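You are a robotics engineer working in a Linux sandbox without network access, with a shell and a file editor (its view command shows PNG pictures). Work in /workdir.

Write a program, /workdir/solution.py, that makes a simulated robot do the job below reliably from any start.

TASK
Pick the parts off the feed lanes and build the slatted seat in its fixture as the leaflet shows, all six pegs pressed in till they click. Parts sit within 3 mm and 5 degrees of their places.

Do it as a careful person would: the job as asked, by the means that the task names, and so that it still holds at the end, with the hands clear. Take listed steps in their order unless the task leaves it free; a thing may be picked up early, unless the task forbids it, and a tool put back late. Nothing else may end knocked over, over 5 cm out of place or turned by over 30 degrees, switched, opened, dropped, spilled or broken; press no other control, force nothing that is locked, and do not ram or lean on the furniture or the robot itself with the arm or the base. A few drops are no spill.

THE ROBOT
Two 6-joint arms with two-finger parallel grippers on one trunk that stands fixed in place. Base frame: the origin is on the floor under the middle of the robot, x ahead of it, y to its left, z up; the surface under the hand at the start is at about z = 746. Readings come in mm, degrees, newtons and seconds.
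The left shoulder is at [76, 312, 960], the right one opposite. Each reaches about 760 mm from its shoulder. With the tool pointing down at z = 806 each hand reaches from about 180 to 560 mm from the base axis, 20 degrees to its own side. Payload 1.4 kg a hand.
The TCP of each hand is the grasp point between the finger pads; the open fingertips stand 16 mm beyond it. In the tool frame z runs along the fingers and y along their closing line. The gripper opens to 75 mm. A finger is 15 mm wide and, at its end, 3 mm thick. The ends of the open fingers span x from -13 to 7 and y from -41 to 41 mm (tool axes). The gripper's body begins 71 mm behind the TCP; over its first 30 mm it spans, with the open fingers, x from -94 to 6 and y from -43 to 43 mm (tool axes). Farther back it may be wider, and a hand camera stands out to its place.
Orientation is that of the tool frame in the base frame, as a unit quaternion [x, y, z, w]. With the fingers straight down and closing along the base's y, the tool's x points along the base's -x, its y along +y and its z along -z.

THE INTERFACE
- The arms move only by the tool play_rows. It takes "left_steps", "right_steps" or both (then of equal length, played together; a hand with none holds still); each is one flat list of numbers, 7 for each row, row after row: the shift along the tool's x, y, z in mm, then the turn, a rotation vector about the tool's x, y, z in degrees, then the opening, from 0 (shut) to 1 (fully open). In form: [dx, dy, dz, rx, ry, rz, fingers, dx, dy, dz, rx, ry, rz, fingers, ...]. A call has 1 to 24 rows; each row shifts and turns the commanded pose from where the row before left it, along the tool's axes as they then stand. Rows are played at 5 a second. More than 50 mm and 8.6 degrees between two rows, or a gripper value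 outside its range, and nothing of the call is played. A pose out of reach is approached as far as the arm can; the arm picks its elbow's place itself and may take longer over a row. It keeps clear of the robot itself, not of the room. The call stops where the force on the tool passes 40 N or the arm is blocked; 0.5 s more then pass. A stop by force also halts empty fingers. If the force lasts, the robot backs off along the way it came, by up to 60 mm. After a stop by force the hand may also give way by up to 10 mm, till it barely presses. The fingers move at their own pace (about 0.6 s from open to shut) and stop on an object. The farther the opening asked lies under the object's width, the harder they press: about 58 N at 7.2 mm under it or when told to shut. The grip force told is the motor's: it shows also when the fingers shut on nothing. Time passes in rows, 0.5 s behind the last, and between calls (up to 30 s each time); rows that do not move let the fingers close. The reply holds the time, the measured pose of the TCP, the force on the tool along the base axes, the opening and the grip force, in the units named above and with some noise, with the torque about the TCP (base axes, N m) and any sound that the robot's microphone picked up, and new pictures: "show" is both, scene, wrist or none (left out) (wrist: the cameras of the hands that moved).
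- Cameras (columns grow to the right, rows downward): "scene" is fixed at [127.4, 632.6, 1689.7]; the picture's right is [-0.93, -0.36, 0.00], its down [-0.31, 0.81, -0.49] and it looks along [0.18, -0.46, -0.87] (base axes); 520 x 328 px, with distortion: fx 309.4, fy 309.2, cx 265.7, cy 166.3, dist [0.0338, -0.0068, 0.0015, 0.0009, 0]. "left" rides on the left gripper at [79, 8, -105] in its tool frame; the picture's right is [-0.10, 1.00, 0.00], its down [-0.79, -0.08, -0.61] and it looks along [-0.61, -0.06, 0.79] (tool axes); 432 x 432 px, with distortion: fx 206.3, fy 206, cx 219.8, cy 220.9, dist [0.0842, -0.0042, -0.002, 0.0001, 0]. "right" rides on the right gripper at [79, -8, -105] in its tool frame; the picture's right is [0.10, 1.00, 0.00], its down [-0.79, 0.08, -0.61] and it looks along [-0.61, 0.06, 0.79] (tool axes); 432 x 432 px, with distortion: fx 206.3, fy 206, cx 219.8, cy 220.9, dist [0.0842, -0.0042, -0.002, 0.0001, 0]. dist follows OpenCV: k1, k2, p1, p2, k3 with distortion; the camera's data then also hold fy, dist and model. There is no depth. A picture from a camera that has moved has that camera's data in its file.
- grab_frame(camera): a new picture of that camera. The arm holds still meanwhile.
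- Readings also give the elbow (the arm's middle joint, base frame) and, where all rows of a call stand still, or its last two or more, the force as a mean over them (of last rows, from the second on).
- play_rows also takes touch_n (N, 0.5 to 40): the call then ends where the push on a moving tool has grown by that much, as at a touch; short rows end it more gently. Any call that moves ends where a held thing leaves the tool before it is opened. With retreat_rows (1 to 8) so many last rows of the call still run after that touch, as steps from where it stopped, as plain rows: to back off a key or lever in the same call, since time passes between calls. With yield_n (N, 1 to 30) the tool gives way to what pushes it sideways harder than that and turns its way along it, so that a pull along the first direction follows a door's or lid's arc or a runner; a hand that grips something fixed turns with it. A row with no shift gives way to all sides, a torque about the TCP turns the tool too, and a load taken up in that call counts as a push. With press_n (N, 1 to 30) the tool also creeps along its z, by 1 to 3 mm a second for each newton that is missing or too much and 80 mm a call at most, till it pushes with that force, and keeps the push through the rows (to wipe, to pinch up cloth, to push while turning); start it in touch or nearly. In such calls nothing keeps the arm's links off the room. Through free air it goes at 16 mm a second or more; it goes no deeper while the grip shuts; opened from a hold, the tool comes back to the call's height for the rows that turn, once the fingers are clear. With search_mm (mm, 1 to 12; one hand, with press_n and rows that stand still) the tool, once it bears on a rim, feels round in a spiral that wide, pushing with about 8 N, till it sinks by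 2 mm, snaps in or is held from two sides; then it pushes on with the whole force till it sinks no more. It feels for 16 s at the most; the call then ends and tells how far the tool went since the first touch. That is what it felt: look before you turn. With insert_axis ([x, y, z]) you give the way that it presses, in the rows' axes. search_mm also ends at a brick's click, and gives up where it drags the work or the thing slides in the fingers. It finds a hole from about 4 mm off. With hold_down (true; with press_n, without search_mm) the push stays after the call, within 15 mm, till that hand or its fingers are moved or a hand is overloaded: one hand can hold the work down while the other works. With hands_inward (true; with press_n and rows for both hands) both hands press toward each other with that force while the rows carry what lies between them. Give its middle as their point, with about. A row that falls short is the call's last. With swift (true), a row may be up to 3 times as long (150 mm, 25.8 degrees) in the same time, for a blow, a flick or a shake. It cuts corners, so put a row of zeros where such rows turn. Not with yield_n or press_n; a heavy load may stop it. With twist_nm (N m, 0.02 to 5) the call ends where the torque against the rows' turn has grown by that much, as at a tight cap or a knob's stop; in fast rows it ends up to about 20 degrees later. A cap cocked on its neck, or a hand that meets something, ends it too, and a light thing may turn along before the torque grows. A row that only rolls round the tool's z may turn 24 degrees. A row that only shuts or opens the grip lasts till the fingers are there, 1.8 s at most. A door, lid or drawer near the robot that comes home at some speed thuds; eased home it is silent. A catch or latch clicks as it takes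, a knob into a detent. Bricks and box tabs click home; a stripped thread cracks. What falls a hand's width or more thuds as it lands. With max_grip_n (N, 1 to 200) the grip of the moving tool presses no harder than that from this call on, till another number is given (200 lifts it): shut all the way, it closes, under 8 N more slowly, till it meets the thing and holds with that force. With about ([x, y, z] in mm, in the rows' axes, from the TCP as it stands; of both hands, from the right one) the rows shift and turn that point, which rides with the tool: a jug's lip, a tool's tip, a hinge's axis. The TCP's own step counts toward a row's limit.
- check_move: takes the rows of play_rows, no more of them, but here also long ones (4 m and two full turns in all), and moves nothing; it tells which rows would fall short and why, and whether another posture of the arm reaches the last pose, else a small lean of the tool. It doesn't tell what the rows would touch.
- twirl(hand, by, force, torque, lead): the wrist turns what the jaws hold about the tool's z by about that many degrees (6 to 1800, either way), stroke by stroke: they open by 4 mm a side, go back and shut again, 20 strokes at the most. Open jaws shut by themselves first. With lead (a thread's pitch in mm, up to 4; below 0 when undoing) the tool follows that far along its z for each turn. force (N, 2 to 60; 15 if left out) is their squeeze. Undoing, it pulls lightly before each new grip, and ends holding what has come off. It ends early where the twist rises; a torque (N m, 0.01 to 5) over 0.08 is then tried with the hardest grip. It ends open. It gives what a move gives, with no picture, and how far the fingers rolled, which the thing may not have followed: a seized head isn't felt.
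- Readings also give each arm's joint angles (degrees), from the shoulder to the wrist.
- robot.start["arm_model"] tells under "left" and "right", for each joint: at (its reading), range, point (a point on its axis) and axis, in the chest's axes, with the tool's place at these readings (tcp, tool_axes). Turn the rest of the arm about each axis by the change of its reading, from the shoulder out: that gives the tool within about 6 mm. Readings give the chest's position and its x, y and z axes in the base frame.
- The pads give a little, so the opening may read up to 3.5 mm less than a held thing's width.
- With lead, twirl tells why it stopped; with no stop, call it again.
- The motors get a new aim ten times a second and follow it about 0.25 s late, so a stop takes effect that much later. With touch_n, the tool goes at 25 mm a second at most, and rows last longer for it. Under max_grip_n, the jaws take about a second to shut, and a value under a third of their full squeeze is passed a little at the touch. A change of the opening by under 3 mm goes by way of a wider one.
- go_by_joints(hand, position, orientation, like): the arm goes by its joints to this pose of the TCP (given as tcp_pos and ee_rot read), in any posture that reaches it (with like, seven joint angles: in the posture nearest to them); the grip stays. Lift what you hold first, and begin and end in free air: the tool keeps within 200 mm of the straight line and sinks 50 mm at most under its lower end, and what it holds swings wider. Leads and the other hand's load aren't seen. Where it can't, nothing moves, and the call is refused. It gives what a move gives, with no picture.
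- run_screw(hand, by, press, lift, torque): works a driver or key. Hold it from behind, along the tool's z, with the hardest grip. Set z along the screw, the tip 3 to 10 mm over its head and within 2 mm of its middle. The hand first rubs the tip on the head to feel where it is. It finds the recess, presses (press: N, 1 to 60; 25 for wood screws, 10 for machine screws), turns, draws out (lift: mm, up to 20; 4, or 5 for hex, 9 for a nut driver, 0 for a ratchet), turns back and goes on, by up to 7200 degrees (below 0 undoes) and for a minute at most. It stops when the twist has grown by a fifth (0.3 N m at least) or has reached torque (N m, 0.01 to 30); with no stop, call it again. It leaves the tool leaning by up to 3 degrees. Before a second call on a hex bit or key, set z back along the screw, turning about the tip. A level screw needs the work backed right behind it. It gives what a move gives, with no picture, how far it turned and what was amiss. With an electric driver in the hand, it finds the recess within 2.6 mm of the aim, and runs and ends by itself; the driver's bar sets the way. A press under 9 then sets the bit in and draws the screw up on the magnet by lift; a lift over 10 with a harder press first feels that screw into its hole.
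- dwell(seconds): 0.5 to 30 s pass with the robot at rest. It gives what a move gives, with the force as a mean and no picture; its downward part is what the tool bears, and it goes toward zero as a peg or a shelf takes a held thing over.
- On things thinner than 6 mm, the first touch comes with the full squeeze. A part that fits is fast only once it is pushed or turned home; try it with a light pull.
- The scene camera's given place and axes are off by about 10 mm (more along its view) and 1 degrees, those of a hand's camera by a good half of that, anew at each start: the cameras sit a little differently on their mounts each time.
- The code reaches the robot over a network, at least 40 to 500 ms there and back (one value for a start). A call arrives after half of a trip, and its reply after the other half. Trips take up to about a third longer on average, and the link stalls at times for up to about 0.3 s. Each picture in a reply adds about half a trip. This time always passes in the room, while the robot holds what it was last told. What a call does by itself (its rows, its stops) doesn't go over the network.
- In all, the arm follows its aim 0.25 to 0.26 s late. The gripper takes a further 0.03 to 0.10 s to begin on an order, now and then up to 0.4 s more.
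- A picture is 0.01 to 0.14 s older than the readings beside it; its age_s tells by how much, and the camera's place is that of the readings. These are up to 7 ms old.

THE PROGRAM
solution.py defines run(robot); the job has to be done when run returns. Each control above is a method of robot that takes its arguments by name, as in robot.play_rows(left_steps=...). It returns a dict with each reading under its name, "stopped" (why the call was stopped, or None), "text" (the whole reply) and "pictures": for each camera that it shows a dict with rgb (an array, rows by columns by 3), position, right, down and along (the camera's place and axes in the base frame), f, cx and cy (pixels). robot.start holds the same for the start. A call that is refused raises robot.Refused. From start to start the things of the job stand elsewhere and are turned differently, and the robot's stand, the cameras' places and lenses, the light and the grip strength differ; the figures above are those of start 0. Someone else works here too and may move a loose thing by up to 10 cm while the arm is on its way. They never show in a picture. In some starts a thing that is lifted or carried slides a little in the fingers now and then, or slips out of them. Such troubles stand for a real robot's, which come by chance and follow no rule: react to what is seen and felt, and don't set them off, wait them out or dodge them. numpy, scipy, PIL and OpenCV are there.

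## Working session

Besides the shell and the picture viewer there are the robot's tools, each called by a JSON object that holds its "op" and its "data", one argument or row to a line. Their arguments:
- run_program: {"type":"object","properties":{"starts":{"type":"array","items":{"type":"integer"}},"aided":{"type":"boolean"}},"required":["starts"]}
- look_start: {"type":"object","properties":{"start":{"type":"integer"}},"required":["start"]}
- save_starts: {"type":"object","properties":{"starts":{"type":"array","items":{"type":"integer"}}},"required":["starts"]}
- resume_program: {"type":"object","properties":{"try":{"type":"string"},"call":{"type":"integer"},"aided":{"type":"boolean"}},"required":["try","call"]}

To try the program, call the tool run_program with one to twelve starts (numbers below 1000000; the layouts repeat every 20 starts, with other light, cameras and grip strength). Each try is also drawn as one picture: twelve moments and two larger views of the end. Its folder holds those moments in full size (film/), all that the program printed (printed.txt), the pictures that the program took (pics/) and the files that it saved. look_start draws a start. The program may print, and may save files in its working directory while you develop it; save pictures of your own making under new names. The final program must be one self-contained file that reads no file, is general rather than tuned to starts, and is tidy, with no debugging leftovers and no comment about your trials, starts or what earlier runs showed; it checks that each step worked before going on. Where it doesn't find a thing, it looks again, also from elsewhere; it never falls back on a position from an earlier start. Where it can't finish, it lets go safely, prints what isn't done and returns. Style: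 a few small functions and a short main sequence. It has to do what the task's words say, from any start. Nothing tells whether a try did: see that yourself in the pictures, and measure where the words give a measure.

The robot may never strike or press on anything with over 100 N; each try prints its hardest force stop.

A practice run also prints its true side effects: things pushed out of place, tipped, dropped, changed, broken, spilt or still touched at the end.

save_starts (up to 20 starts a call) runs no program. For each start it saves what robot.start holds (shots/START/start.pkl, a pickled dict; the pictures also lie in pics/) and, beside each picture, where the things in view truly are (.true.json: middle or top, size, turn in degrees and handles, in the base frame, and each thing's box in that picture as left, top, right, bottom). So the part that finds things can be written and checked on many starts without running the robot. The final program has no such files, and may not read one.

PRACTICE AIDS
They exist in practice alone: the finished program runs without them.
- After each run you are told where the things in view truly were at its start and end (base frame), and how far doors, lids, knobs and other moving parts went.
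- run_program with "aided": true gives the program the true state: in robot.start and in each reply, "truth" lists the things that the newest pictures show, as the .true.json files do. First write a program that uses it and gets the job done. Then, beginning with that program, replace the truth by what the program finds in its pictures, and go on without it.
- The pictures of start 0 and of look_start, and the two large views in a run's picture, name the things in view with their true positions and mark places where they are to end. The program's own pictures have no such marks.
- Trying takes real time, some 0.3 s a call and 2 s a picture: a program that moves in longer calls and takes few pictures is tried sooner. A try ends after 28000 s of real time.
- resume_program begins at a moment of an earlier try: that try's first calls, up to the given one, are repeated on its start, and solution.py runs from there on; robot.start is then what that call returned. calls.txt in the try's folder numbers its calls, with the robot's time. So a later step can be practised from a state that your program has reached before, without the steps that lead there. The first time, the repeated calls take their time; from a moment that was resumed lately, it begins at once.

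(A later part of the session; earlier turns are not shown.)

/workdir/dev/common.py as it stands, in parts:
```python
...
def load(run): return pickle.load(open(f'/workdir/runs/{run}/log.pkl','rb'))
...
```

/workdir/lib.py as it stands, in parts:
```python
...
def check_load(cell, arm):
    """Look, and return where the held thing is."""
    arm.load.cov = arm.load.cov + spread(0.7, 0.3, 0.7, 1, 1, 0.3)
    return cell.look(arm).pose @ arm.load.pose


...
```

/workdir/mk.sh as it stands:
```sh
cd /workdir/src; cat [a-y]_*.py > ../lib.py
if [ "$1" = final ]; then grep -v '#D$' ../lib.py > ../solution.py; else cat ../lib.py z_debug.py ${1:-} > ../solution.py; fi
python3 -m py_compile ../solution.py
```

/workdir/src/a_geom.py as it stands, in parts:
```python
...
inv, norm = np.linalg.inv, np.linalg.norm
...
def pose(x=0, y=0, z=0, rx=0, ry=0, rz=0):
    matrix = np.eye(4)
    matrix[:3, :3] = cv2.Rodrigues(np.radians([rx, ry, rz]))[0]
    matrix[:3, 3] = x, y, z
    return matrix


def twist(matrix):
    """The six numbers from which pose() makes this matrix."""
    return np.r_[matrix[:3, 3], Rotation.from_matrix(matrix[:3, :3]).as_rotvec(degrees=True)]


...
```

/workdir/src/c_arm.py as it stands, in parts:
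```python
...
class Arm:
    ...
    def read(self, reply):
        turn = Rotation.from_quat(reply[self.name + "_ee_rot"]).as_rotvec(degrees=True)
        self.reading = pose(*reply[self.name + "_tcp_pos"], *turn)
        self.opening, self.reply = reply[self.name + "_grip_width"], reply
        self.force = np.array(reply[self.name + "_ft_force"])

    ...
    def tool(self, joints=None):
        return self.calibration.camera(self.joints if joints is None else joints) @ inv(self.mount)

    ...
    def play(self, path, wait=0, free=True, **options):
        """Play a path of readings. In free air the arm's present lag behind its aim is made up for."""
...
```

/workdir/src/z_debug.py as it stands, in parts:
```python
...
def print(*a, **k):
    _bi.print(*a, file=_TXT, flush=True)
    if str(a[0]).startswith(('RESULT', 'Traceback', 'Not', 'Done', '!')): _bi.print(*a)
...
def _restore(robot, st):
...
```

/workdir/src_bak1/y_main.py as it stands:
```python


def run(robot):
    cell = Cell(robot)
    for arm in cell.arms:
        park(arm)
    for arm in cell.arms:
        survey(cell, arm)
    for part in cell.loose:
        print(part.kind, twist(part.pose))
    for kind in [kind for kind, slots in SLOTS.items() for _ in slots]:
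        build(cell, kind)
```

```bash
cd /workdir; cat src/c_arm.py
```

```text
# ---------------------------------------------------------------- the arms

JOINT_RANGE = np.array([[-148, 173], [-88, 118], [22, 175], [-88, 88], [2, 178], [-118, 118]], float)
LINK_MASSES = ((1, (0, 0, 130), 1.3), (2, (-50, 0, 120), 0.9), (3, (0, 0, 40), 0.4), (4, (0, 0, 20), 0.35),
               (5, (8, 0, 70), 0.7))


def joint_axes(side):
    return np.array([(0, 0, -side), (0, 1, 0), (0, 1, 0), (0, 1, 0), (-side, 0, 0), (0, 0, -side)], float)


def link_frames(side, joints):
    """The frame behind each joint and last that of the tool, in the robot's base frame."""
    links = ((60, 300 * side, 960), (20, 0, 0), (0, 0, 264), (-60, 0, 245), (0, 0, 73.7), (0, 0, 0))
    frames = [np.eye(4)]
    for link, axis, angle in zip(links, joint_axes(side), joints - [0, 0, 0, 0, 90, 0]):
        frames.append(frames[-1] @ pose(*link, *axis * angle))
    return frames[1:] + [frames[-1] @ pose(44, 0, 166.5)]


def solve_joints(side, tools):
    """The joint angles for tool poses in the base frame; beyond reach, the elbow's leaves its range."""
    x, z = tools[..., :3, 0], tools[..., :3, 2]
    wrist = tools[..., :3, 3] - 166.5 * z - 44 * x - [60, 300 * side, 960]
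    yaw, out = np.arctan2(wrist[..., 1], wrist[..., 0]), unit(wrist * [1, 1, 0])
    across = np.cross([0, 0, 1], out)
    pitch = np.arctan2(dot(z, out), z[..., 2]) % (2 * np.pi)
    r, h = dot(wrist, out) - 20 - 73.7 * np.sin(pitch), wrist[..., 2] - 73.7 * np.cos(pitch)
    bend = np.arccos(np.clip((r * r + h * h - 264 ** 2 - 252.2 ** 2) / (2 * 264 * 252.2), -1, 1))
    shoulder = np.arctan2(r, h) - np.arctan2(252.2 * np.sin(bend), 264 + 252.2 * np.cos(bend))
    elbow, unrolled = bend + np.arctan2(60, 245), unit(np.cross(across, z))
    roll = np.arctan2(dot(x, np.cross(z, unrolled)), dot(x, unrolled))
    lean = np.pi / 2 + side * np.arcsin(np.clip(dot(z, across), -1, 1))
    return np.degrees(np.stack([-side * yaw, shoulder, elbow, pitch - shoulder - elbow, lean, -side * roll], -1))


def gravity_torques(side, joints):
    frames = np.array(link_frames(side, joints)[:6])
    axes, moments = np.einsum("jab,jb->ja", frames[:, :3, :3], joint_axes(side)), np.zeros((6, 3))
    for link, centre, mass in LINK_MASSES:
        moments[:link + 1] += (apply(frames[link], centre) - frames[:link + 1, :3, 3]) * mass * 9.81e-3
    return moments[:, 0] * axes[:, 1] - moments[:, 1] * axes[:, 0]


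class Calibration:
    """A Kalman filter for where an arm's camera truly is at given joint readings.

    Its state: the base's shift and turn, the joints' offsets, their flex under the arm's weight, the
    camera's shift on its mount, and a rest that only holds near the last posture.
    """
    REST = np.array([1.0, 1.0, 1.0, 0.25, 0.25, 0.25])

    def __init__(self, side, mount):
        self.side, self.mount, self.base, self.joints = side, mount, np.eye(4), np.zeros(6)
        self.state = np.r_[np.zeros(10), 0, 0.03, 0, 0.85, 1.8, 0, np.zeros(12)]
        self.cov = spread(15, 15, 4, 3, 1, 1, 2, 2, 2, 4, 0.01, 0.12, 0.2, 0.4, 0.6, 0.01,
                          1.5, 1.5, 1.5, 0.5, 0.5, 0.5, *self.REST)

    def camera(self, joints, state=None, torques=None):
        s = self.state if state is None else state
        torques = gravity_torques(self.side, joints) if torques is None else torques
        tool = link_frames(self.side, joints + s[4:10] + s[10:16] * torques)[-1]
        return pose(*s[:3], rz=s[3]) @ self.base @ tool @ self.mount @ pose(*s[16:22] + s[22:])

    def joints_for(self, tools):
        """Roughly the joint readings at which the tool truly has these poses."""
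        s = self.state
        tools = inv(pose(*s[:3], rz=s[3]) @ self.base) @ tools @ self.mount @ inv(self.mount @ pose(*s[16:22]))
        return solve_joints(self.side, tools) - s[4:10] - s[10:16] * [0, 11, 5, 0, 0, 0]

    def predict(self, joints):
        """The camera's pose and covariance."""
        keep = 0.9 * np.exp(-norm(joints - self.joints) / 30)
        fade = np.r_[np.ones(22), [keep] * 6]
        self.state, self.joints = self.state * fade, joints
        self.cov = self.cov * np.outer(fade, fade) + spread(*np.zeros(22), *self.REST) * (1 - keep ** 2)
        torques = gravity_torques(self.side, joints)
        self.guess = self.camera(joints, None, torques)
        self.slope = np.array([twist(inv(self.guess) @ self.camera(joints, self.state + 0.01 * axis, torques))
                               for axis in np.eye(28)]).T / 0.01
        return self.guess, self.slope @ self.cov @ self.slope.T

    def update(self, view):
        before = self.slope @ self.cov @ self.slope.T
        gain = self.cov @ self.slope.T @ inv(before)
        self.state = self.state + gain @ twist(inv(self.guess) @ view.pose)
        self.cov = self.cov - gain @ (before - view.cov) @ gain.T


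def told_camera(picture):
    axes = np.array([picture["right"], picture["down"], picture["along"]]).T
    return pose(*picture["position"], *Rotation.from_matrix(axes).as_rotvec(degrees=True))


class Arm:
    """One arm. Its moves take true tool poses in the world frame."""

    def __init__(self, robot, name):
        self.robot, self.name, self.side = robot, name, 1 if name == "left" else -1
        self.load, self.fingers, self.heard = None, 1.0, ""
        self.read(robot.start)
        self.aim, self.lag = self.reading, np.eye(4)
        self.told_mount = inv(self.reading) @ told_camera(robot.start["pictures"][name])
        self.calibration = Calibration(self.side, self.told_mount)

    def read(self, reply):
        turn = Rotation.from_quat(reply[self.name + "_ee_rot"]).as_rotvec(degrees=True)
        self.reading = pose(*reply[self.name + "_tcp_pos"], *turn)
        self.opening, self.reply = reply[self.name + "_grip_width"], reply
        self.force = np.array(reply[self.name + "_ft_force"])

    @property
    def joints(self):
        return solve_joints(self.side, self.reading)

    @property
    def mount(self):
        return self.calibration.mount

    def tool(self, joints=None):
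        return self.calibration.camera(self.joints if joints is None else joints) @ inv(self.mount)

    def reading_for(self, goal):
        """The pose that the arm reads when its tool truly is at the goal."""
        reading = inv(self.calibration.base) @ goal
        for _ in range(3):
            joints = solve_joints(self.side, reading)
            reading = link_frames(self.side, joints)[-1] @ inv(self.tool(joints)) @ goal
        return reading

    def slack(self, goals):
        """How many degrees are left to the nearest end of a joint's range at each of these goals."""
        joints = self.calibration.joints_for(goals)
        return np.minimum(joints - JOINT_RANGE[:, 0], JOINT_RANGE[:, 1] - joints).min(-1)

    def within_reach(self, goal):
        """The goal, with the tool leaning outward as far as the arm needs it to."""
        out = goal[:3, 3] - apply(self.calibration.base, [60, 300 * self.side, 0])
        axis, leans = np.cross(out, [0, 0, 1]) / norm(out[:2]), []
        for angle in range(0, 46, 3):
            leans.append(pose(*goal[:3, 3], *axis * angle) @ pose(*-goal[:3, 3]) @ goal)
            if self.slack(leans[-1]) > 4:
                break
        return max(leans, key=self.slack)

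    def play(self, path, wait=0, free=True, **options):
        """Play a path of readings. In free air the arm's present lag behind its aim is made up for."""
        if free:
            self.lag = inv(self.reading) @ self.aim
        rows = []
        for point in path:
            point = point @ self.lag
            step = twist(inv(self.aim) @ point)
            count = int(max(norm(step[:3]) / 45, norm(step[3:]) / 8)) + 1
            points = [between(self.aim, point, k / count) for k in range(count + 1)]
            rows += [[*twist(inv(a) @ b), self.fingers] for a, b in zip(points, points[1:])]
            self.aim = point
        rows += [[0, 0, 0, 0, 0, 0, self.fingers]] * wait
        for k in range(0, len(rows), 24):
            steps = {self.name + "_steps": [float(v) for row in rows[k:k + 24] for v in row]}
            self.read(self.robot.play_rows(**steps, **options))
            self.heard += self.reply["text"]
            if self.reply["stopped"] or "out of reach" in self.reply["text"]:
                self.aim = self.reading @ self.lag
                return False
        return True

    def move(self, *goals, speed=30, **options):
        """Go through the goals in straight lines, at that many mm a row."""
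        path, last = [], self.reading
        for goal in map(self.reading_for, goals):
            count = int(norm(goal[:3, 3] - last[:3, 3]) / speed) + 1
            path += [between(last, goal, (k + 1) / count) for k in range(count)]
            last = goal
        return self.play(path, **options)

    def press(self, *goals, speed=3, **options):
        """Aim through goals that lie beyond what the tool touches: the soft joints turn that into a push."""
        path, last = [], self.aim @ inv(self.lag)
        for goal in map(self.reading_for, goals):
            step = twist(inv(last) @ goal)
            count = int(max(norm(step[:3]), 1.5 * norm(step[3:])) / speed) + 1
            path += [between(last, goal, (k + 1) / count) for k in range(count)]
            last = goal
        return self.play(path, free=False, **options)

    def relax(self):
        self.press(self.tool(), speed=6)

    def swing(self, goal):
        """Go to the goal by the joints, starting and stopping softly."""
        change = solve_joints(self.side, self.reading_for(goal)) - self.joints
        count = int(max(abs(change[:3]).max() / 4, abs(change).max() / 6)) + 2
        shares = (1 - np.cos(np.linspace(0, np.pi, count + 1)[1:])) / 2
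        return self.play([link_frames(self.side, self.joints + change * share)[-1] for share in shares])

    def settle(self, goal, within=0.7, tries=6):
        """Move to the goal, and on against the joints' friction until the readings agree."""
        for _ in range(tries):
            miss = twist(inv(self.tool()) @ goal)
            if norm(miss[:3]) < within and norm(miss[3:]) < 0.5 * within or not self.move(goal):
                break

    def grip(self, opening, **options):
        wait = 2 + int(abs(opening / 75 - self.fingers) * 4)
        self.fingers = min(opening / 75, 1.0)
        self.play([], wait=wait, free=False, **options)

    def picture(self):
        """A picture taken once the arm is at rest."""
        for _ in range(4):
            picture, before = self.robot.grab_frame(camera=self.name)["pictures"][self.name], self.reading
            self.reading = told_camera(picture) @ inv(self.told_mount)
            if norm((self.reading - before)[:3, 3]) < 2:
                break
            print("  moved", twist(inv(before) @ self.reading)) #D
        return picture

    def view(self, picture=None, joints=None):
        view = View(picture or self.picture(), *self.calibration.predict(self.joints if joints is None else joints))
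        view.mask_hand(self.mount, self.opening)
        return view
```

```bash
cd /workdir; cat src/d_survey.py
```

```text
# ---------------------------------------------------------------- the cell

SLOTS = {"pale slat": [pose(x, 0, 9, rz=90) for x in (-116, 0, 116)],
         "brown slat": [pose(x, 0, 9, rz=90) for x in (-58, 58)],
         "side rail": [pose(0, y, 27) for y in (-90, 90)],
         "cross rail": [pose(x, 0, 31.5, rz=90) for x in (-116, 116)],
         "peg": [pose(x, y, 46) for x in (116, 0, -116) for y in (-90, 90)]}
GROUND = np.array([box(-900, 900, -900, 900, -99, TABLE), box(-151, 151, -160, 160, -99, 0),
                   box(-171, -146, -440, -168, -99, 70), box(-171, -146, 168, 530, -99, 70)])
RIGID = spread(*[1e-3] * 6)
CARRY = 140
PEG_RED = 0.085


class Cell:
    """The arms and all that is known to lie on the table."""

    def __init__(self, robot):
        self.robot, self.arms = robot, [Arm(robot, "right"), Arm(robot, "left")]
        self.fixed = [Thing("fixture", FIXTURE, np.eye(4), RIGID), Thing("stand", STAND, np.eye(4), RIGID)]
        self.loose, self.placed = [], []

    def things(self, but=None):
        return [thing for thing in self.fixed + self.placed + self.loose if thing is not but]

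    def all(self, kind):
        return [thing for thing in self.loose if thing.kind == kind]

    def free_slots(self, kind):
        return [slot for slot in SLOTS[kind] if apart(slot, [thing for thing in self.placed if thing.kind == kind])]

    def look(self, arm, reaches=(3, 2, 1.5, 1, 1), view=None):
        """Take a picture, and correct the arm's calibration and the things' poses by it."""
        view = view or arm.view()
        things = self.things() + [arm.load] * bool(arm.load)
        fit(view, [thing for thing in things if thing.kind != "leaflet"], reaches)
        arm.calibration.update(view)
        return view


def apart(at, things, gap=40):
    return all(norm((at - thing.pose)[:3, 3]) > gap for thing in things)


def gaps(boxes, points):
    """The distance from each point to the nearest box, negative inside."""
    beyond = np.maximum(boxes[:, 0] - points[:, None], points[:, None] - boxes[:, 1])
    return (norm(np.maximum(beyond, 0), axis=2) + np.minimum(beyond.max(2), 0)).min(1)


def room(points, things, enough=12):
    """The free space round each point, counted up to what is enough."""
    flat = points.reshape(-1, 3)
    free = np.full(len(flat), float(enough))
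    for boxes, at in [*((part[None], np.eye(4)) for part in GROUND), *((t.shape.boxes, t.pose) for t in things)]:
        local = apply(inv(at), flat)
        near = ((local > boxes.min((0, 1)) - enough) & (local < boxes.max((0, 1)) + enough)).all(1)
        free[near] = np.minimum(free[near], gaps(boxes, local[near]))
    return free.reshape(points.shape[:-1])


def hand_points(arm, opening):
    """Points on the outside of the fingers, the gripper's body and its camera, in the tool frame."""
    points = []
    for z in (16, 12, 7, 1, -6, -14, -23, -32, -38, -44, -54):
        thick = np.interp(-z, (-16, -13, -5, 11, 29, 45, 62), (2.5, 3, 4.3, 7.1, 14.7, 21.3, 23))
        back = np.interp(-z, (-16, -2.5, 10, 26, 38, 44), (-6, -17, -25, -36, -62, -94))
        for x, y in ((7, 0), (7, thick), (back / 2, 0), (back / 2, 0.8 * thick), (back, 0), (back, 0.5 * thick)):
            points += [(x, side * (opening / 2 + y), z) for side in (-1, 1)]
    return np.vstack([points, grid((-94, -60, -27, 6), (-44, -22, 0, 22, 44), (-62, -95, -130)),
                      grid((61, 77, 94), 8 * arm.side + np.array([-15, 0, 15]), (-106, -123, -140))])


def travel(arm, goal):
    """Go up to the carrying height, over, and stop above the goal."""
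    here = arm.tool()
    if here[2, 3] < CARRY - 15:
        arm.move(arm.within_reach(raised(here, CARRY - here[2, 3])))
    return arm.swing(arm.within_reach(raised(goal, max(CARRY - goal[2, 3], 0))))


def park(arm):
    goal = arm.calibration.base @ pose(270, 400 * arm.side, 970) @ DOWN
    if norm((goal - arm.tool())[:3, 3]) > 40:
        travel(arm, goal)


def make_way(cell, arm):
    for other in cell.arms:
        if other is not arm:
            park(other)


# ---------------------------------------------------------------- finding the work

def calibrate_mount(arm, pictures):
    """Find the camera's place on the hand from the fingers' outline, which is the same in all pictures."""
    view = View({**pictures[0], "rgb": np.mean([p["rgb"] for p in pictures], axis=0)}, np.eye(4), RIGID)
    shape, steps = finger_shape(arm.opening), np.arange(-12, 12.1, 1.5)
    places = poses(grid(steps, steps, 2 * steps, [0], [0], [0])) @ inv(arm.mount)
    fingers = Thing("fingers", shape, places[rate(view, shape, places, 1.5).argmax()], spread(4, 4, 4, 0.5, 0.5, 0.5), True)
    fit(view, [fingers], (3, 2, 2, 1.5, 1, 1, 1))
    print("mount", twist(inv(fingers.pose)), fingers.support) #D
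    arm.calibration.mount = inv(fingers.pose)


def merit(thing):
    return thing.support * thing.samples / (thing.samples + 20)


def best_fit(view, kind, shape, places, cov, blur=1.2, reaches=(3, 2, 1.5, 1, 1), tries=3, scenery=()):
    """Fit a thing from the best rated of these places in the world, and return the best fit."""
    places, results = inv(view.pose) @ places, []
    for index in np.argsort(-rate(view, shape, places, blur))[:tries]:
        results.append(Thing(kind, shape, places[index], cov, True))
        fit(view, results[-1:], reaches, scenery)
    best = max(results, key=merit)
    return Thing(kind, shape, view.pose @ best.pose, cov, False, best.support, best.samples)


def plate_contrast(view, places):
    """How much brighter the fixture's blocks are than its plate, if it lay at each of these places."""
    grey = view.smooth.min(2)
    at = lambda points: view.project(apply(inv(view.pose) @ places, points))
    blocks = np.vstack([FIXTURE.boxes.mean(1), grid((-100, -50, 50, 100), (-146, 146), [8])])
    white = sample(cv2.blur(cv2.dilate(grey, np.ones((5, 5))), (5, 5)), at(blocks))
    dark = sample(grey * view.clear, at(grid(range(-120, 121, 40), range(-90, 91, 45), [0])))
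    return white.mean(1) - np.where(dark > 0, dark, 130).mean(1)


def spot_fixture(view):
    places = poses(grid(range(250, 560, 10), range(-120, 220, 10), (730, 750, 770), [0], [0], range(-16, 17, 4)))
    score, steps = plate_contrast(view, places), np.arange(-8, 9, 4)
    for _ in range(4):
        best = places[score.argmax()]
        score[norm((places - best)[:, :2, 3], axis=1) < 21] = -np.inf
        near = best @ poses(grid(steps, steps, 2 * steps, steps / 2, steps / 2, steps / 2))
        near = near[np.argsort(-plate_contrast(view, near))[:3000]]
        found = best_fit(view, "fixture", FIXTURE, near, spread(20, 20, 20, 4, 4, 4), 2, (5, 4, 3, 2, 1.5, 1, 1), 4)
        if found.support > 0.66 and found.samples > 150:
            return found.pose
    return None


def find_fixture(arm):
    """Look over the table for the fixture, and put the world frame on it. Returns the view, placed in that frame."""
    for x, y, z in ((290, 70, 990), (370, 70, 970), (220, 0, 990), (290, 220, 990)):
        arm.swing(pose(x, y * arm.side, z) @ DOWN)
        view = arm.view()
        seen = spot_fixture(view)
        if seen is not None:
            arm.calibration.base = inv(pose(*seen[:2, 3], 750))
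            view.pose, view.cov = inv(seen) @ view.pose, spread(1, 1, 1, 0.2, 0.2, 0.2)
            return view
    raise Failed("the fixture was not found")


def calibrate(cell, arm):
    """Find the fixture, and calibrate the arm and its camera on views of it."""
    first, joints, shots = find_fixture(arm), arm.joints, []
    for goal in (pose(-30, 60 * arm.side, 170), pose(-10, 20 * arm.side, 140, rz=-75 * arm.side),
                 pose(-45, 200 * arm.side, 190, rx=15), pose(-45, 120 * arm.side, 150, rx=-15)):
        arm.swing(arm.within_reach(goal @ DOWN))
        shots.append((arm.picture(), arm.joints))
    calibrate_mount(arm, [picture for picture, _ in shots])
    arm.calibration.predict(joints)
    arm.calibration.update(first)
    for shot in shots:
        cell.look(arm, (4, 3, 2, 1.5, 1, 1), arm.view(*shot))


def lane_pose(kind, x, y):
    """Where a part lies in the V-shaped rests of a lane."""
    return pose(x, y, 20 + SHAPES[kind].size[1:].sum() / 8 ** 0.5, rx=45)


def redness_of(view, part):
    pixels = view.pixels(apply(part.pose, [[x, 0, part.shape.size[2] / 2] for x in range(-70, 71, 10)]))[None]
    return np.median(np.append(sample(view.redness, pixels)[sample(view.clear, pixels) > 0], 0))


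def spot_parts(view, side):
    """Fits of all kinds of parts to what this view shows of the lane at that side, each with its score."""
    places, found = grid(range(-12, 13, 6), side * np.arange(170, 540, 2.0)), []
    for kind in ("pale slat", "side rail", "cross rail"):
        trials = np.array([lane_pose(kind, *place) for place in places])
        score = rate(view, SHAPES[kind], inv(view.pose) @ trials, 1.2)
        for _ in range(7):
            best = score.argmax()
            score[abs(places[:, 1] - places[best, 1]) < 20] = -np.inf
            part = best_fit(view, kind, SHAPES[kind], trials[[best]], spread(4, 3, 3, 1.5, 0.7, 0.7))
            red, (aside, _, depth) = redness_of(view, part), view.seen_from(part)[:3, 3]
            if red > 0.11 and kind == "pale slat":
                part.kind, part.shape = "brown slat", SHAPES["brown slat"]
            if merit(part) > 0.55 and red > 0.01 and (red > 0.11) == (part.kind == "brown slat"):
                found.append((merit(part) - 0.3 * abs(aside) / depth, part))
    return found


def spot_leaflet(view):
    places = poses(grid(range(240, 420, 8), range(-200, 200, 12), [TABLE], [0], [0], range(-18, 19, 6))) @ pose(ry=-63)
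    return best_fit(view, "leaflet", LEAFLET, places, spread(2, 10, 10, 4, 1, 2), 3, (6, 4, 3, 2, 1.5, 1))


def covered(view, point, things):
    return any(hidden(thing.shape.boxes, *np.split(apply(inv(thing.pose), [view.pose[:3, 3], point]), 2))[0]
               for thing in things)


def head_missing(view, peg, things):
    """Whether the view shows that there is no peg's head where this one's should be."""
    head = peg.pose[:3, 3]
    pixel = view.pixels([[head]])
    return sample(view.clear, pixel) > 0.9 and sample(view.redness, pixel) < 0.04 and not covered(view, head, things)


def spot_pegs(view, things):
    """Fits of a standing or lying peg to each dark red patch of the view that the things do not account for."""
    red, pegs = view.redness * view.clear * (view.smooth[..., 1] < 140), []
    for pixel in np.argwhere((red > PEG_RED) & (red == cv2.dilate(red, np.ones((9, 9)))))[:, ::-1]:
        ray = view.pose[:3, 3] + unit(view.rays([pixel])) * np.arange(60, 600, 2)[:, None]
        free, standing, fits = room(ray, things), view.on_level([pixel], TABLE + 40)[0], []
        lying, hit = ray[np.argmax(free < 9)], ray[None, np.argmax(free < 0)]
        if not covered(view, standing, things) and room(standing - [0, 0, 30], things) > 2:
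            places = poses(grid(*[range(-4, 5, 2)] * 2, *[[0]] * 4)) @ pose(*standing)
            fits.append(best_fit(view, "peg", PEG, places, spread(3, 3, 1.5, 2.5, 2.5, 0.01), scenery=things))
        behind = [thing for thing in things if thing.kind in ("brown slat", "leaflet", "peg")]
        if not any(gaps(thing.shape.boxes, apply(inv(thing.pose), hit)) < 4 for thing in behind):
            places = np.array([pose(*lying, rz=turn) @ pose(ry=tilt) for turn in range(0, 360, 12) for tilt in (62, 73, 84)])
            fits.append(best_fit(view, "peg", PEG, places, spread(3, 3, 3, 5, 5, 0.01), scenery=things))
        pegs += sorted(((merit(peg) * (0.85 + 0.15 * peg.pose[2, 2]), peg) for peg in fits), key=lambda fit: fit[0])[-1:]
    return pegs


def add_pegs(cell, views):
    """Add the pegs that these views show and agree on."""
    things = cell.things()
    for score, peg in sorted((fit for view in views for fit in spot_pegs(view, things)), key=lambda fit: -fit[0]):
        new = apart(peg.pose, [other for other in cell.things() if other.kind == "peg"], 14)
        if score > 0.45 and new and not any(head_missing(view, peg, cell.things()) for view in views):
            cell.loose.append(peg)
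            print("peg", round(score, 2), twist(peg.pose)) #D


def survey(cell, arm, shift):
    """Look over the arm's feed lane and its half of the table behind the fixture. Returns the views of the latter."""
    make_way(cell, arm)
    views, found = [], []
    for y in (215, 335) if arm.side > 0 else (-270, -370):
        travel(arm, pose(-45 + shift, y + shift, 190, rx=15) @ DOWN)
        views.append(cell.look(arm, (4, 3, 2, 1.5, 1, 1)))
        found += spot_parts(views[-1], arm.side)
    for score, part in sorted(found, key=lambda fit: -fit[0]):
        if apart(part.pose, cell.loose):
            cell.loose.append(part)
            print("part", part.kind, round(score, 2), twist(part.pose), round(redness_of(views[0], part), 2), round(redness_of(views[1], part), 2)) #D
    views = []
    for y in (270, 90):
        travel(arm, pose(170 + shift, (y - 2 * shift) * arm.side, 150) @ DOWN @ pose(ry=-20))
        views.append(cell.look(arm, (5, 4, 3, 2, 1.5, 1, 1)))
    return views


def take_stock(cell):
    """Find all that is still to be built in, looking again from elsewhere while something is missing."""
    for shift in (0, 25, -25):
        cell.loose = []
        views = [view for arm in cell.arms for view in survey(cell, arm, shift)]
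        leaflet = max(map(spot_leaflet, views[1::2]), key=merit)
        if merit(leaflet) > 0.5:
            cell.loose.append(leaflet)
        print("leaflet", twist(leaflet.pose @ pose(ry=63)), merit(leaflet)) #D
        add_pegs(cell, views)
        if all(len(cell.all(kind)) == len(cell.free_slots(kind)) for kind in SLOTS):
            return
        print("! stock", [thing.kind for thing in cell.loose]) #D
```

```bash
cd /workdir; cat src/e_parts.py src/f_pegs.py src/y_main.py src/z_debug.py
```

```text
# ---------------------------------------------------------------- slats and rails

def holding(arm, at):
    """The tool pose that puts the held thing at this pose."""
    return at @ inv(arm.mount @ arm.load.pose)


def check_load(cell, arm):
    """Look, and return where the held thing is."""
    arm.load.cov = arm.load.cov + spread(0.7, 0.3, 0.7, 1, 1, 0.3)
    return cell.look(arm).pose @ arm.load.pose


def way_in(kind, slot, flip=1):
    """How a part gets into its slot: two stages, each a pose to set it down at and the axis to slide it along.

    A pose is a twist in the slot's frame. The part is tilted so that it cannot slide past its stop.
    """
    lead = [flip, flip, 0] if kind == "side rail" else [-1, flip, 0]
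    if kind == "pale slat" and abs(slot[0, 3]) > 100:
        lead[0], stages = np.sign(slot[0, 3]), [((-3, -3.5, 0, 4, 0, 0), 1), ((-3, 5, 0, 2, 2, 0), 0)]
    elif kind == "cross rail":
        stages = [((-3, -3.5, 10, -7, 0, 0), 1), ((-3, 4, 2, 0, -2.5, 0), 0)]
    else:
        stages = [((-3, -3.5, 0, -7, 2, 0), 0), ((4, -3, -5, -7, 0, 0), 1)]
    along, across, _ = slot[:3, :3].T @ lead
    signs = np.array([along, across, 1, across, along, 1])
    return [(start * signs, np.eye(6)[axis] * signs) for start, axis in stages]


def place_slack(arm, kind, slot, grasp):
    return min(arm.slack(raised(at @ grasp, 25)) for at in (slot, slot @ pose(*way_in(kind, slot)[0][0])))


def plan_part(arm, part, slot):
    """The best grasp (in the part's frame) and the way round in the slot, with a score for ease of reach."""
    plans = []
    for turn, offset, pitch in itertools.product((0, 180), (38, 0, -38), (0, 10, -10, 20, -20)):
        grasp = pose(rz=turn) @ pose(-offset, 0, part.shape.size[2] / 2 + 1.5) @ DOWN @ pose(ry=pitch)
        pick = min(arm.slack(part.pose @ grasp), arm.slack(raised(part.pose @ grasp, 40)), 18)
        for goal in (slot, slot @ pose(rz=180)) if pick > 0 else ():
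            slack = min(pick, place_slack(arm, part.kind, goal, grasp))
            plans.append((slack - 0.05 * (38 - offset) - 0.2 * abs(pitch), grasp, goal))
    return max(plans, key=lambda plan: plan[0], default=(-99, None, None))


def next_part(cell, kind):
    """Share out the loose parts of this kind to the free slots, and return the job that is to be done first."""
    parts, slots = cell.all(kind), cell.free_slots(kind)
    jobs = [[max(((*plan_part(arm, part, slot), arm, part) for arm in cell.arms), key=lambda job: job[0])
             for slot in slots] for part in parts]
    shares = ([row[k] for row, k in zip(jobs, order)] for order in itertools.permutations(range(len(slots))))
    share = max(shares, key=lambda share: sum(min(job[0], 0) * 10 + job[0] for job in share))
    print('plan', *[f'{j[0]:.1f} {j[3].name} {twist(j[2]).round()[[0,1,5]]} {twist(j[1]).round()};' for j in share]) #D
    return min(share, key=lambda job: job[4].pose[1, 3])[1:]


def ease_in(cell, arm, part, grasp, opening):
    """Roll and shift the grasp a little, so that the open fingers pass between the part and its neighbours."""
    changes = grid([0], range(-5, 6), [8], (-9, -6, -3, 0, 3, 6, 9), [0], [0])
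    grasps = backed(grasp @ poses(changes), 8)
    free = room(apply(part.pose @ grasps, hand_points(arm, opening)), cell.things(), 5).min(1)
    best = np.argmax(free - abs(changes[:, 1]) / 10 - (changes[:, 3] / 7) ** 2)
    print("ease", changes[best], free[best]) #D
    return grasps[best]


def pick_part(cell, arm, part, grasp):
    opening = part.shape.size[1] + 14
    arm.fingers = opening / 75
    approach = ease_in(cell, arm, part, grasp, opening)
    travel(arm, backed(part.pose @ approach, 50))
    for gap in (60, 26):
        arm.settle(backed(part.pose @ approach, gap), 2, 3)
        part.cov = part.cov + spread(1, 1, 1, 0.5, 0.2, 0.2)
        cell.look(arm)
        approach = ease_in(cell, arm, part, grasp, opening)
    arm.settle(backed(part.pose @ approach, 20), 1)
    arm.settle(part.pose @ approach, 1, 3)
    print("at grasp", twist(inv(part.pose @ approach) @ arm.tool())) #D
    arm.grip(0)
    print("opening", arm.opening) #D
    cell.loose.remove(part)
    held = twist(inv(arm.tool()) @ part.pose @ grasp) * [1, 0, 1, 0, 1, 0]
    arm.load = Thing(part.kind, part.shape, inv(arm.mount) @ pose(*held) @ inv(grasp), spread(2, 1, 2, 3, 2, 1), True)
    arm.move(raised(arm.tool(), 15), speed=6)
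    arm.move(arm.within_reach(raised(arm.tool(), 60)))
    cell.look(arm, (5, 4, 3, 2, 1.5, 1))
    print("in hand", twist(arm.mount @ arm.load.pose @ grasp)) #D


def work_in(cell, arm, slot, flip):
    """Set the held part down beside its place, slide it up against two stops in turn, and press it home."""
    stages, up = way_in(arm.load.kind, slot, flip), np.eye(6)[2]
    at = lambda place: holding(arm, slot @ pose(*place))
    believed = lambda: twist(inv(slot) @ arm.tool() @ arm.mount @ arm.load.pose)
    for height in (50, 28):
        arm.settle(arm.within_reach(at(stages[0][0] + height * up)), 1.5, 3)
        check_load(cell, arm)
    arm.move(at(stages[0][0] + 22 * up))
    arm.settle(at(stages[0][0] + 17 * up), 1, 3)
    print("hover", believed(), stages[0][0]) #D
    for start, way in stages:
        arm.press(at(start))
        here = believed()
        print("down", here, arm.force) #D
        arm.press(*(at(here + way * min(3 * k, 12) + up * (-7, -2)[k % 2]) for k in range(1, 8)))
        print("slid", believed(), arm.force) #D
    arm.press(at(8 * way - 8 * up), at(-16 * up))
    arm.press(*(at(6 * way * side - 16 * up) for side in (1, -1, 1, -1, 0)), speed=6)
    print("wiggled", believed(), arm.force) #D
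    arm.relax()
    miss = twist(inv(slot) @ check_load(cell, arm))
    print("relaxed", miss, arm.force) #D
    return miss[2] < 2.2


def seat_part(cell, arm, slot):
    for flip in (1, -1, 1, -1):
        if work_in(cell, arm, slot, flip):
            break
        print("! retry", arm.load.kind, twist(slot)[:2]) #D
        arm.move(raised(arm.tool(), 30), speed=6)
    now = arm.tool() @ arm.mount @ arm.load.pose
    arm.grip(arm.load.shape.size[1] + 9)
    part, arm.load = Thing(arm.load.kind, arm.load.shape, now, spread(1, 1, 2, 2, 1.5, 0.5)), None
    cell.placed.append(part)
    arm.move(raised(arm.tool(), 20), speed=7)
    arm.move(arm.within_reach(raised(arm.tool(), 70)))
    cell.look(arm)
    print("placed", part.kind, twist(inv(slot) @ part.pose)) #D


def fit_part(cell, kind):
    grasp, slot, arm, part = next_part(cell, kind)
    make_way(cell, arm)
    pick_part(cell, arm, part, grasp)
    travel(arm, holding(arm, slot))
    seat_part(cell, arm, slot)


# ---------------------------------------------------------------- pegs

GRIPS = grid((-45, -35, -25, -10, 0, 10, 20, 30, 35, 40, 45, 50, 55), (0, -15, 15, -30, 30), (0, -3, 3), (9, 12))
GRIP_POSES = np.array([DOWN @ pose(ry=-lean) @ pose(rx=roll) @ pose(-aside, 0, -depth) for lean, roll, aside, depth in GRIPS])
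GRIP_COSTS = (GRIPS[:, 0] / 30) ** 2 + abs(GRIPS[:, 1:] - [0, 0, 9]) @ [1 / 6, 1 / 4, 1 / 3]
TURNS = np.array([pose(rz=turn) for turn in range(0, 360, 10)])
PEG_OPENING = 34


def strain(arm, tools):
    """A cost that grows as these tool poses, or those a little above them, near the ends of the joints' ranges."""
    return 10 * np.exp(-np.maximum(np.minimum(arm.slack(tools), arm.slack(raised(tools, 35))), -9) / 3)


def awkwardness(arm, tools, opening, things):
    """The strain at each of these tool poses, plus a cost that grows as the hand nears one of the things."""
    cost = strain(arm, tools)
    reached = cost < 12
    free = room(apply(tools[reached], hand_points(arm, opening)), things).min(1)
    cost[reached] += 10 * np.exp(-np.maximum(free, -6) / 2.5)
    return np.where(reached, cost, 200)


def plan_peg(cell, arm, peg, goals):
    """For each goal of the peg: the cost of the best grip, the turn about the peg at which to take it, and that grip."""
    to_pick = awkwardness(arm, peg.pose @ TURNS[:, None] @ GRIP_POSES, PEG_OPENING, cell.things(peg))
    plans = []
    for goal in goals:
        cost = to_pick + GRIP_COSTS + strain(arm, goal @ TURNS[:, None] @ GRIP_POSES).min(0)
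        turn, grip = np.unravel_index(cost.argmin(), cost.shape)
        plans.append((cost.min(), arm, peg, TURNS[turn], GRIP_POSES[grip], goal))
    return plans


def next_peg(cell):
    """Share out the loose pegs to the free holes, and return the easiest of those jobs."""
    holes = cell.free_slots("peg")
    jobs = [[min(plans, key=lambda plan: plan[0]) for plans in zip(*(plan_peg(cell, arm, peg, holes) for arm in cell.arms))]
            for peg in cell.all("peg")]
    rows, columns = linear_sum_assignment([[job[0] for job in row] for row in jobs])
    print('plan', *[f'{j[0]:.1f} {j[1].name} {j[2].pose[:2, 3].round()}>{j[5][:2, 3]} t{twist(j[3])[5]:.0f} {twist(inv(DOWN) @ j[4]).round()};' for j in (jobs[r][c] for r, c in zip(rows, columns))]) #D
    return min((jobs[row][column] for row, column in zip(rows, columns)), key=lambda job: job[0])[1:]


def pick_peg(cell, arm, peg, turn, grip):
    peg.pose, arm.fingers = peg.pose @ turn, PEG_OPENING / 75
    travel(arm, peg.pose @ grip)
    for height in (60, 24):
        arm.settle(arm.within_reach(raised(peg.pose @ grip, height)), 2, 3)
        peg.cov = spread(3, 3, 1.5, 2.5, 2.5, 0.01)
        cell.look(arm, (5, 4, 3, 2, 1.5, 1))
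        print("peg at", twist(peg.pose)) #D
    arm.settle(raised(peg.pose @ grip, 18), 1, 3)
    arm.move(raised(peg.pose @ grip, 9), speed=5)
    arm.settle(peg.pose @ grip, 0.8, 4)
    print("at grasp", twist(inv(peg.pose @ grip) @ arm.tool())) #D
    arm.grip(0)
    print("opening", arm.opening) #D
    cell.loose.remove(peg)
    held = inv(arm.tool()) @ peg.pose
    held[1, 3] = 0
    arm.load = Thing("peg", PEG, inv(arm.mount) @ held, spread(1.5, 0.7, 1.5, 3, 4, 0.01), True)
    arm.move(raised(arm.tool(), 15), speed=6)
    arm.move(arm.within_reach(raised(arm.tool(), 75)))
    cell.look(arm, (5, 4, 3, 2, 1.5, 1))
    print("in hand", twist(arm.mount @ arm.load.pose @ grip)) #D


def true_hole(cell, slot):
    """The slot of a peg, moved to where the hole in the uppermost part is seen to be."""
    holes = [apply(part.pose, [x, 0, 0]) for part in cell.placed if part.kind != "peg" for x in part.shape.holes]
    top = max((hole for hole in holes if norm(hole[:2] - slot[:2, 3]) < 10), key=lambda hole: hole[2])
    return pose(*top[:2], slot[2, 3])


def start_peg(cell, arm, slot):
    """Bring the held peg over its hole, and feel it in."""
    turn = TURNS[awkwardness(arm, holding(arm, raised(slot, 10) @ TURNS), 26, cell.things()).argmin()]
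    at = lambda height: holding(arm, raised(true_hole(cell, slot), height) @ turn)
    believed = lambda: twist(inv(true_hole(cell, slot) @ turn) @ arm.tool() @ arm.mount @ arm.load.pose)
    travel(arm, at(70))
    for height in (70, 46):
        arm.settle(at(height), 1.5, 3)
        check_load(cell, arm)
        print("hover", believed(), twist(arm.mount @ arm.load.pose)) #D
    arm.settle(at(41), 0.6, 4)
    check_load(cell, arm)
    arm.settle(at(38), 0.5, 4)
    print("hover", believed(), twist(arm.mount @ arm.load.pose)) #D
    _save(cell, "over hole") #D
    return at, believed


def fit_peg(cell, kind):
    arm, peg, turn, grip, slot = next_peg(cell)
    make_way(cell, arm)
    pick_peg(cell, arm, peg, turn, grip)
    at, believed = start_peg(cell, arm, slot)
    axis = inv(arm.tool())[:3, :3] @ [0, 0, -1]
    arm.play([], wait=2, free=False, press_n=15, search_mm=4, insert_axis=axis.tolist())
    print("searched", believed(), arm.force) #D
    check_load(cell, arm)
    print("seen", believed(), twist(arm.mount @ arm.load.pose)) #D
    raise Failed("test")


def assemble(cell):
    for kind, slots in SLOTS.items():
        while cell.free_slots(kind):
            _save(cell, kind) #D
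            (fit_peg if kind == "peg" else fit_part)(cell, kind)


def run(robot):
    cell = Cell(robot)
    for arm in cell.arms:
        make_way(cell, arm)
        calibrate(cell, arm)
    take_stock(cell)
    assemble(cell)


import pickle as _pk, traceback as _tb
_LOG = []
import builtins as _bi
_TXT = open('trace.txt', 'w')
def print(*a, **k):
    _bi.print(*a, file=_TXT, flush=True)
    if str(a[0]).startswith(('RESULT', 'Traceback', 'Not', 'Done', '!')): _bi.print(*a)
_N = [0]
np.set_printoptions(suppress=True, linewidth=200, precision=2)
def _draw(view, things, sc=2):
    im = cv2.resize(view.rgb[..., ::-1].astype('u1'), None, fx=sc, fy=sc, interpolation=cv2.INTER_CUBIC)
    for th in things:
        keep = th.support, th.samples
        m = match(view, th, things, 1)
        th.support, th.samples = keep
        if m:
            for p, z, w in zip(view.project(apply(view.seen_from(th), m[0])), m[1], m[3]):
                cv2.circle(im, tuple((((p + .5) * sc - .5) * 16).astype(int)), 14, (0, 200, 0) if w > 0 and norm(p - z) < .9 else (0, 0, 255), -1, cv2.LINE_AA, 4)
    return im
_look = Cell.look
def _look2(self, arm, *a, **k):
    view = _look(self, arm, *a, **k)
    _N[0] += 1
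    ths = self.things() + [arm.load] * bool(arm.load)
    print(f"  look{_N[0]} {arm.name} t={arm.reply['t']} c={_C[0]} innov", twist(inv(arm.calibration.guess) @ view.pose).round(1), ' '.join(f"{t.kind[:2]}{'*' if t.held else ''}{t.support:.2f}/{t.samples}" for t in ths if t.samples > 5))
    cv2.imwrite(f'look{_N[0]:03d}.jpg', _draw(view, ths))
    _LOG.append(dict(n=_N[0], arm=arm.name, joints=arm.calibration.joints, opening=arm.opening, pose=view.pose, cov=view.cov, rgb=view.rgb.astype('u1'), mount=arm.mount, lens=view.lens, dist=view.dist, guess=arm.calibration.guess,
                     things=[(t.kind, t.pose, t.held, t.support) for t in ths]))
    return view
Cell.look = _look2
_C = [0]
class _Spy:
    def __init__(s, robot): s._r = robot; s.start = robot.start; s.Refused = robot.Refused; s.truth = robot.start.get('truth')
    def __getattr__(s, n):
        def f(**k):
            r = getattr(s._r, n)(**k); _C[0] += 1
            if r.get('truth'): s.truth = r['truth']
            extra = [l for l in r['text'].split('\n') if n != 'grab_frame' and not l.startswith(('t:', 'left_', 'right_', 'chest', 'left joints', 'right joints', 'pictures'))]
            if extra: print(f'  [call {_C[0]} t={r.get("t")}]', ' | '.join(extra))
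            return r
        return f
_run = run
def run(robot):
    try:
        globals().get('_main', _run)(_Spy(robot))
    except Exception:
        print(_tb.format_exc())
    _pk.dump(_LOG, open('log.pkl', 'wb'))


def _thing_out(t):
    return t and dict(kind=t.kind, pose=t.pose, cov=t.cov, held=t.held, support=t.support, samples=t.samples)
def _thing_in(d):
    if not d: return None
    t = Thing(d['kind'], {**SHAPES, 'fixture': FIXTURE, 'peg': PEG, 'stand': STAND, 'leaflet': globals().get('LEAFLET')}[d['kind']], d['pose'], d['cov'], d['held'])
    t.support, t.samples = d['support'], d['samples']
    return t
def _save(cell, tag):
    st = dict(call=_C[0], tag=tag, arms=[dict(name=a.name, told_mount=a.told_mount, fingers=a.fingers, aim=a.aim, lag=a.lag, load=_thing_out(a.load), cal=dict(a.calibration.__dict__)) for a in cell.arms],
              lists={k: [_thing_out(t) for t in v] for k, v in cell.__dict__.items() if isinstance(v, list) and k != 'arms'})
    _pk.dump(st, open(f'state{_C[0]:04d}.pkl', 'wb'))
    print(f'== checkpoint {_C[0]} {tag}')
def _restore(robot, st):
    _init = Arm.__init__
    def init(self, robot, name):
        d = [a for a in st['arms'] if a['name'] == name][0]
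        self.robot, self.name, self.side = robot, name, 1 if name == 'left' else -1
        self.load, self.fingers, self.heard, self.lag = _thing_in(d['load']), d['fingers'], '', d['lag']
        self.read(robot.start); self.told_mount = d['told_mount']
        self.aim = d['aim'] if d['aim'] is not None else self.reading @ self.lag
        self.calibration = Calibration(self.side, d['cal']['mount']); self.calibration.__dict__.update(d['cal'])
    Arm.__init__ = init
    cell = Cell(robot)
    Arm.__init__ = _init
    for k, v in st['lists'].items(): setattr(cell, k, [_thing_in(t) for t in v])
    _C[0] = st['call']
    return cell
```

```bash
cd /workdir; ls runs/015_start11 | grep -v look | head -40; tail -8 runs/015_start11/calls.txt | cut -c1-400; tail -32 runs/015_start11/trace.txt | cut -c1-300
cat > res.sh <<'EOF'
# usage: sh res.sh RUN CALL body.txt
cd /workdir
python3 - "$1" "$2" "$3" <<'PY'
import sys, base64
run, call, body = sys.argv[1:]
b = base64.b64encode(open(f'runs/{run}/state{int(call):04d}.pkl', 'rb').read()).decode()
open('src/_res.txt', 'w').write(f'\nimport base64 as _b64\n_ST = _pk.loads(_b64.b64decode("{b}"))\n' + open('src/' + body).read())
PY
sh mk.sh _res.txt
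EOF
```

```text
calls.txt
film
film.png
log.pkl
pics
printed.txt
solution.py
state0041.pkl
state0081.pkl
state0126.pkl
state0168.pkl
state0210.pkl
state0278.pkl
state0317.pkl
state0376.pkl
state0417.pkl
state0457.pkl
state0496.pkl
trace.txt
491 766.1 s play_rows
492 766.3 s grab_frame
493 767.9 s play_rows
494 768.8 s play_rows
495 769.7 s play_rows
496 770.6 s play_rows
497 775.2 s play_rows
498 775.5 s grab_frame
peg at [164.02  17.86  28.37  -0.13  -0.45  -0.02]
  look87 left t=736.4 c=465 innov [ 0.1  0.1  0.  -0.  -0.  -0. ] fi0.00/10 st0.96/101 pa0.89/47 si0.14/7 si0.67/21 cr0.92/110 le1.00/88 pe0.98/97 pe0.89/80 pe0.83/12 pe0.87/52 pe0.89/45
peg at [164.44  17.87  28.21  -0.23  -1.38  -0.02]
at grasp [ 3.36 -0.23  2.14 -0.19  0.3   0.21]
opening 16.5
  look88 left t=749.3 c=477 innov [ 0.3 -0.3  0.4 -0.1 -0.   0. ] fi0.88/31 st0.97/116 si0.22/13 si0.65/14 cr0.87/99 le1.00/88 pe0.99/95 pe0.90/92 pe0.92/76 pe0.92/46 pe*0.93/64
in hand [-2.06 -0.03 -1.77  0.74 -2.66 -0.56]
  look89 left t=758.1 c=483 innov [-0.4 -0.   0.3  0.  -0.2  0. ] fi0.97/80 st1.00/113 pa0.95/47 pa0.78/100 br1.00/30 br0.83/93 si0.94/41 si0.90/74 cr0.77/139 le1.00/88 pe0.97/98 pe0.94/61 pe0.94/78 pe0.89/45 pe*0.91/64
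hover [ 0.04 -1.37 68.44  0.16  0.17  0.08] [  -2.32   -0.12    7.17   -0.5  -152.79   -1.26]
  look90 left t=761.6 c=487 innov [-0.4  0.2 -0.1  0.  -0.1  0. ] fi0.97/78 st0.95/103 pa0.95/44 pa0.74/94 br1.00/31 br0.94/91 si0.92/34 si0.86/73 cr0.89/125 le1.00/88 pe0.98/94 pe0.91/56 pe0.96/57 pe0.88/42 pe*0.89/64
hover [-0.67 -1.04 46.15  0.18 -0.2   0.  ] [  -2.12   -0.12    6.91   -0.48 -153.08   -1.17]
  look91 left t=766.1 c=492 innov [ 0.1 -0.3 -0.2  0.  -0.1  0. ] fi0.97/74 st0.73/99 pa0.94/40 pa0.78/94 br1.00/32 br0.95/87 si0.81/33 si0.83/66 cr0.89/123 le1.00/88 pe0.97/94 pe0.80/54 pe0.98/46 pe0.87/42 pe*0.89/64
hover [ 0.06  0.03 37.21  0.1   0.08  0.1 ] [  -1.88   -0.07    6.61   -0.48 -152.84   -1.17]
== checkpoint 496 over hole
  [call 497 t=775.2] the left tool went since the first touch: [-0.2, 0.0, -6.9] | stopped in row 2 (left hand): it sank and bears again, or is held from two sides; the commanded pose is now the measured one
searched [ 0.65 -0.3  14.03 -0.09 -0.5  -0.3 ] [-0.7  0.  -0.4]
  look92 left t=775.2 c=498 innov [-0.  -0.1  0.1 -0.  -0.   0.1] fi0.98/61 st0.90/55 pa0.92/34 pa0.75/88 br1.00/31 br0.96/80 si0.88/27 si0.75/61 cr0.89/117 le1.00/88 pe0.95/95 pe0.80/37 pe0.99/16 pe0.87/39 pe*0.81/33
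seen [ 0.94 -0.04 14.15 -0.04 -0.48 -0.23] [  -1.83   -0.04    6.51   -0.47 -152.76   -1.13]
Traceback (most recent call last):
  File "solution.py", line 1190, in run
    globals().get('_main', _run)(_Spy(robot))
    ~~~~~~~~~~~~~~~~~~~~~~~~~~~~^^^^^^^^^^^^^
  File "solution.py", line 1143, in run
    assemble(cell)
    ~~~~~~~~^^^^^^
  File "solution.py", line 1134, in assemble
    (fit_peg if kind == "peg" else fit_part)(cell, kind)
    ~~~~~~~~~~~~~~~~~~~~~~~~~~~~~~~~~~~~~~~~^^^^^^^^^^^^
  File "solution.py", line 1127, in fit_peg
    raise Failed("test")
<run_path>.Failed: test
```

```bash
cd /workdir; cat > src/x_peg1.txt <<'EOF'
def _main(robot):
    cell = _restore(robot, _ST)
    arm = cell.arms[1]
    slot = pose(0, 90, 46)
    believed = lambda: (arm.tool() @ arm.mount @ arm.load.pose)[:3, 3] - slot[:3, 3]
    axis = lambda: (inv(arm.tool())[:3, :3] @ [0, 0, -1]).tolist()
    print("RESULT start", believed())
    arm.play([], wait=2, free=False, press_n=15, search_mm=4, insert_axis=axis())
    print("RESULT searched", believed(), arm.force)
    for n in (15, 20, 25, 30):
        arm.play([], wait=8, free=False, press_n=n, insert_axis=axis())
        print("RESULT pressed", n, believed(), arm.force, arm.opening, arm.reply['text'][-300:])
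        print("RESULT seen", check_load(cell, arm)[:3, 3] - slot[:3, 3], twist(arm.mount @ arm.load.pose))
EOF
sh res.sh 015_start11 496 x_peg1.txt
```

```text
(no output)
```

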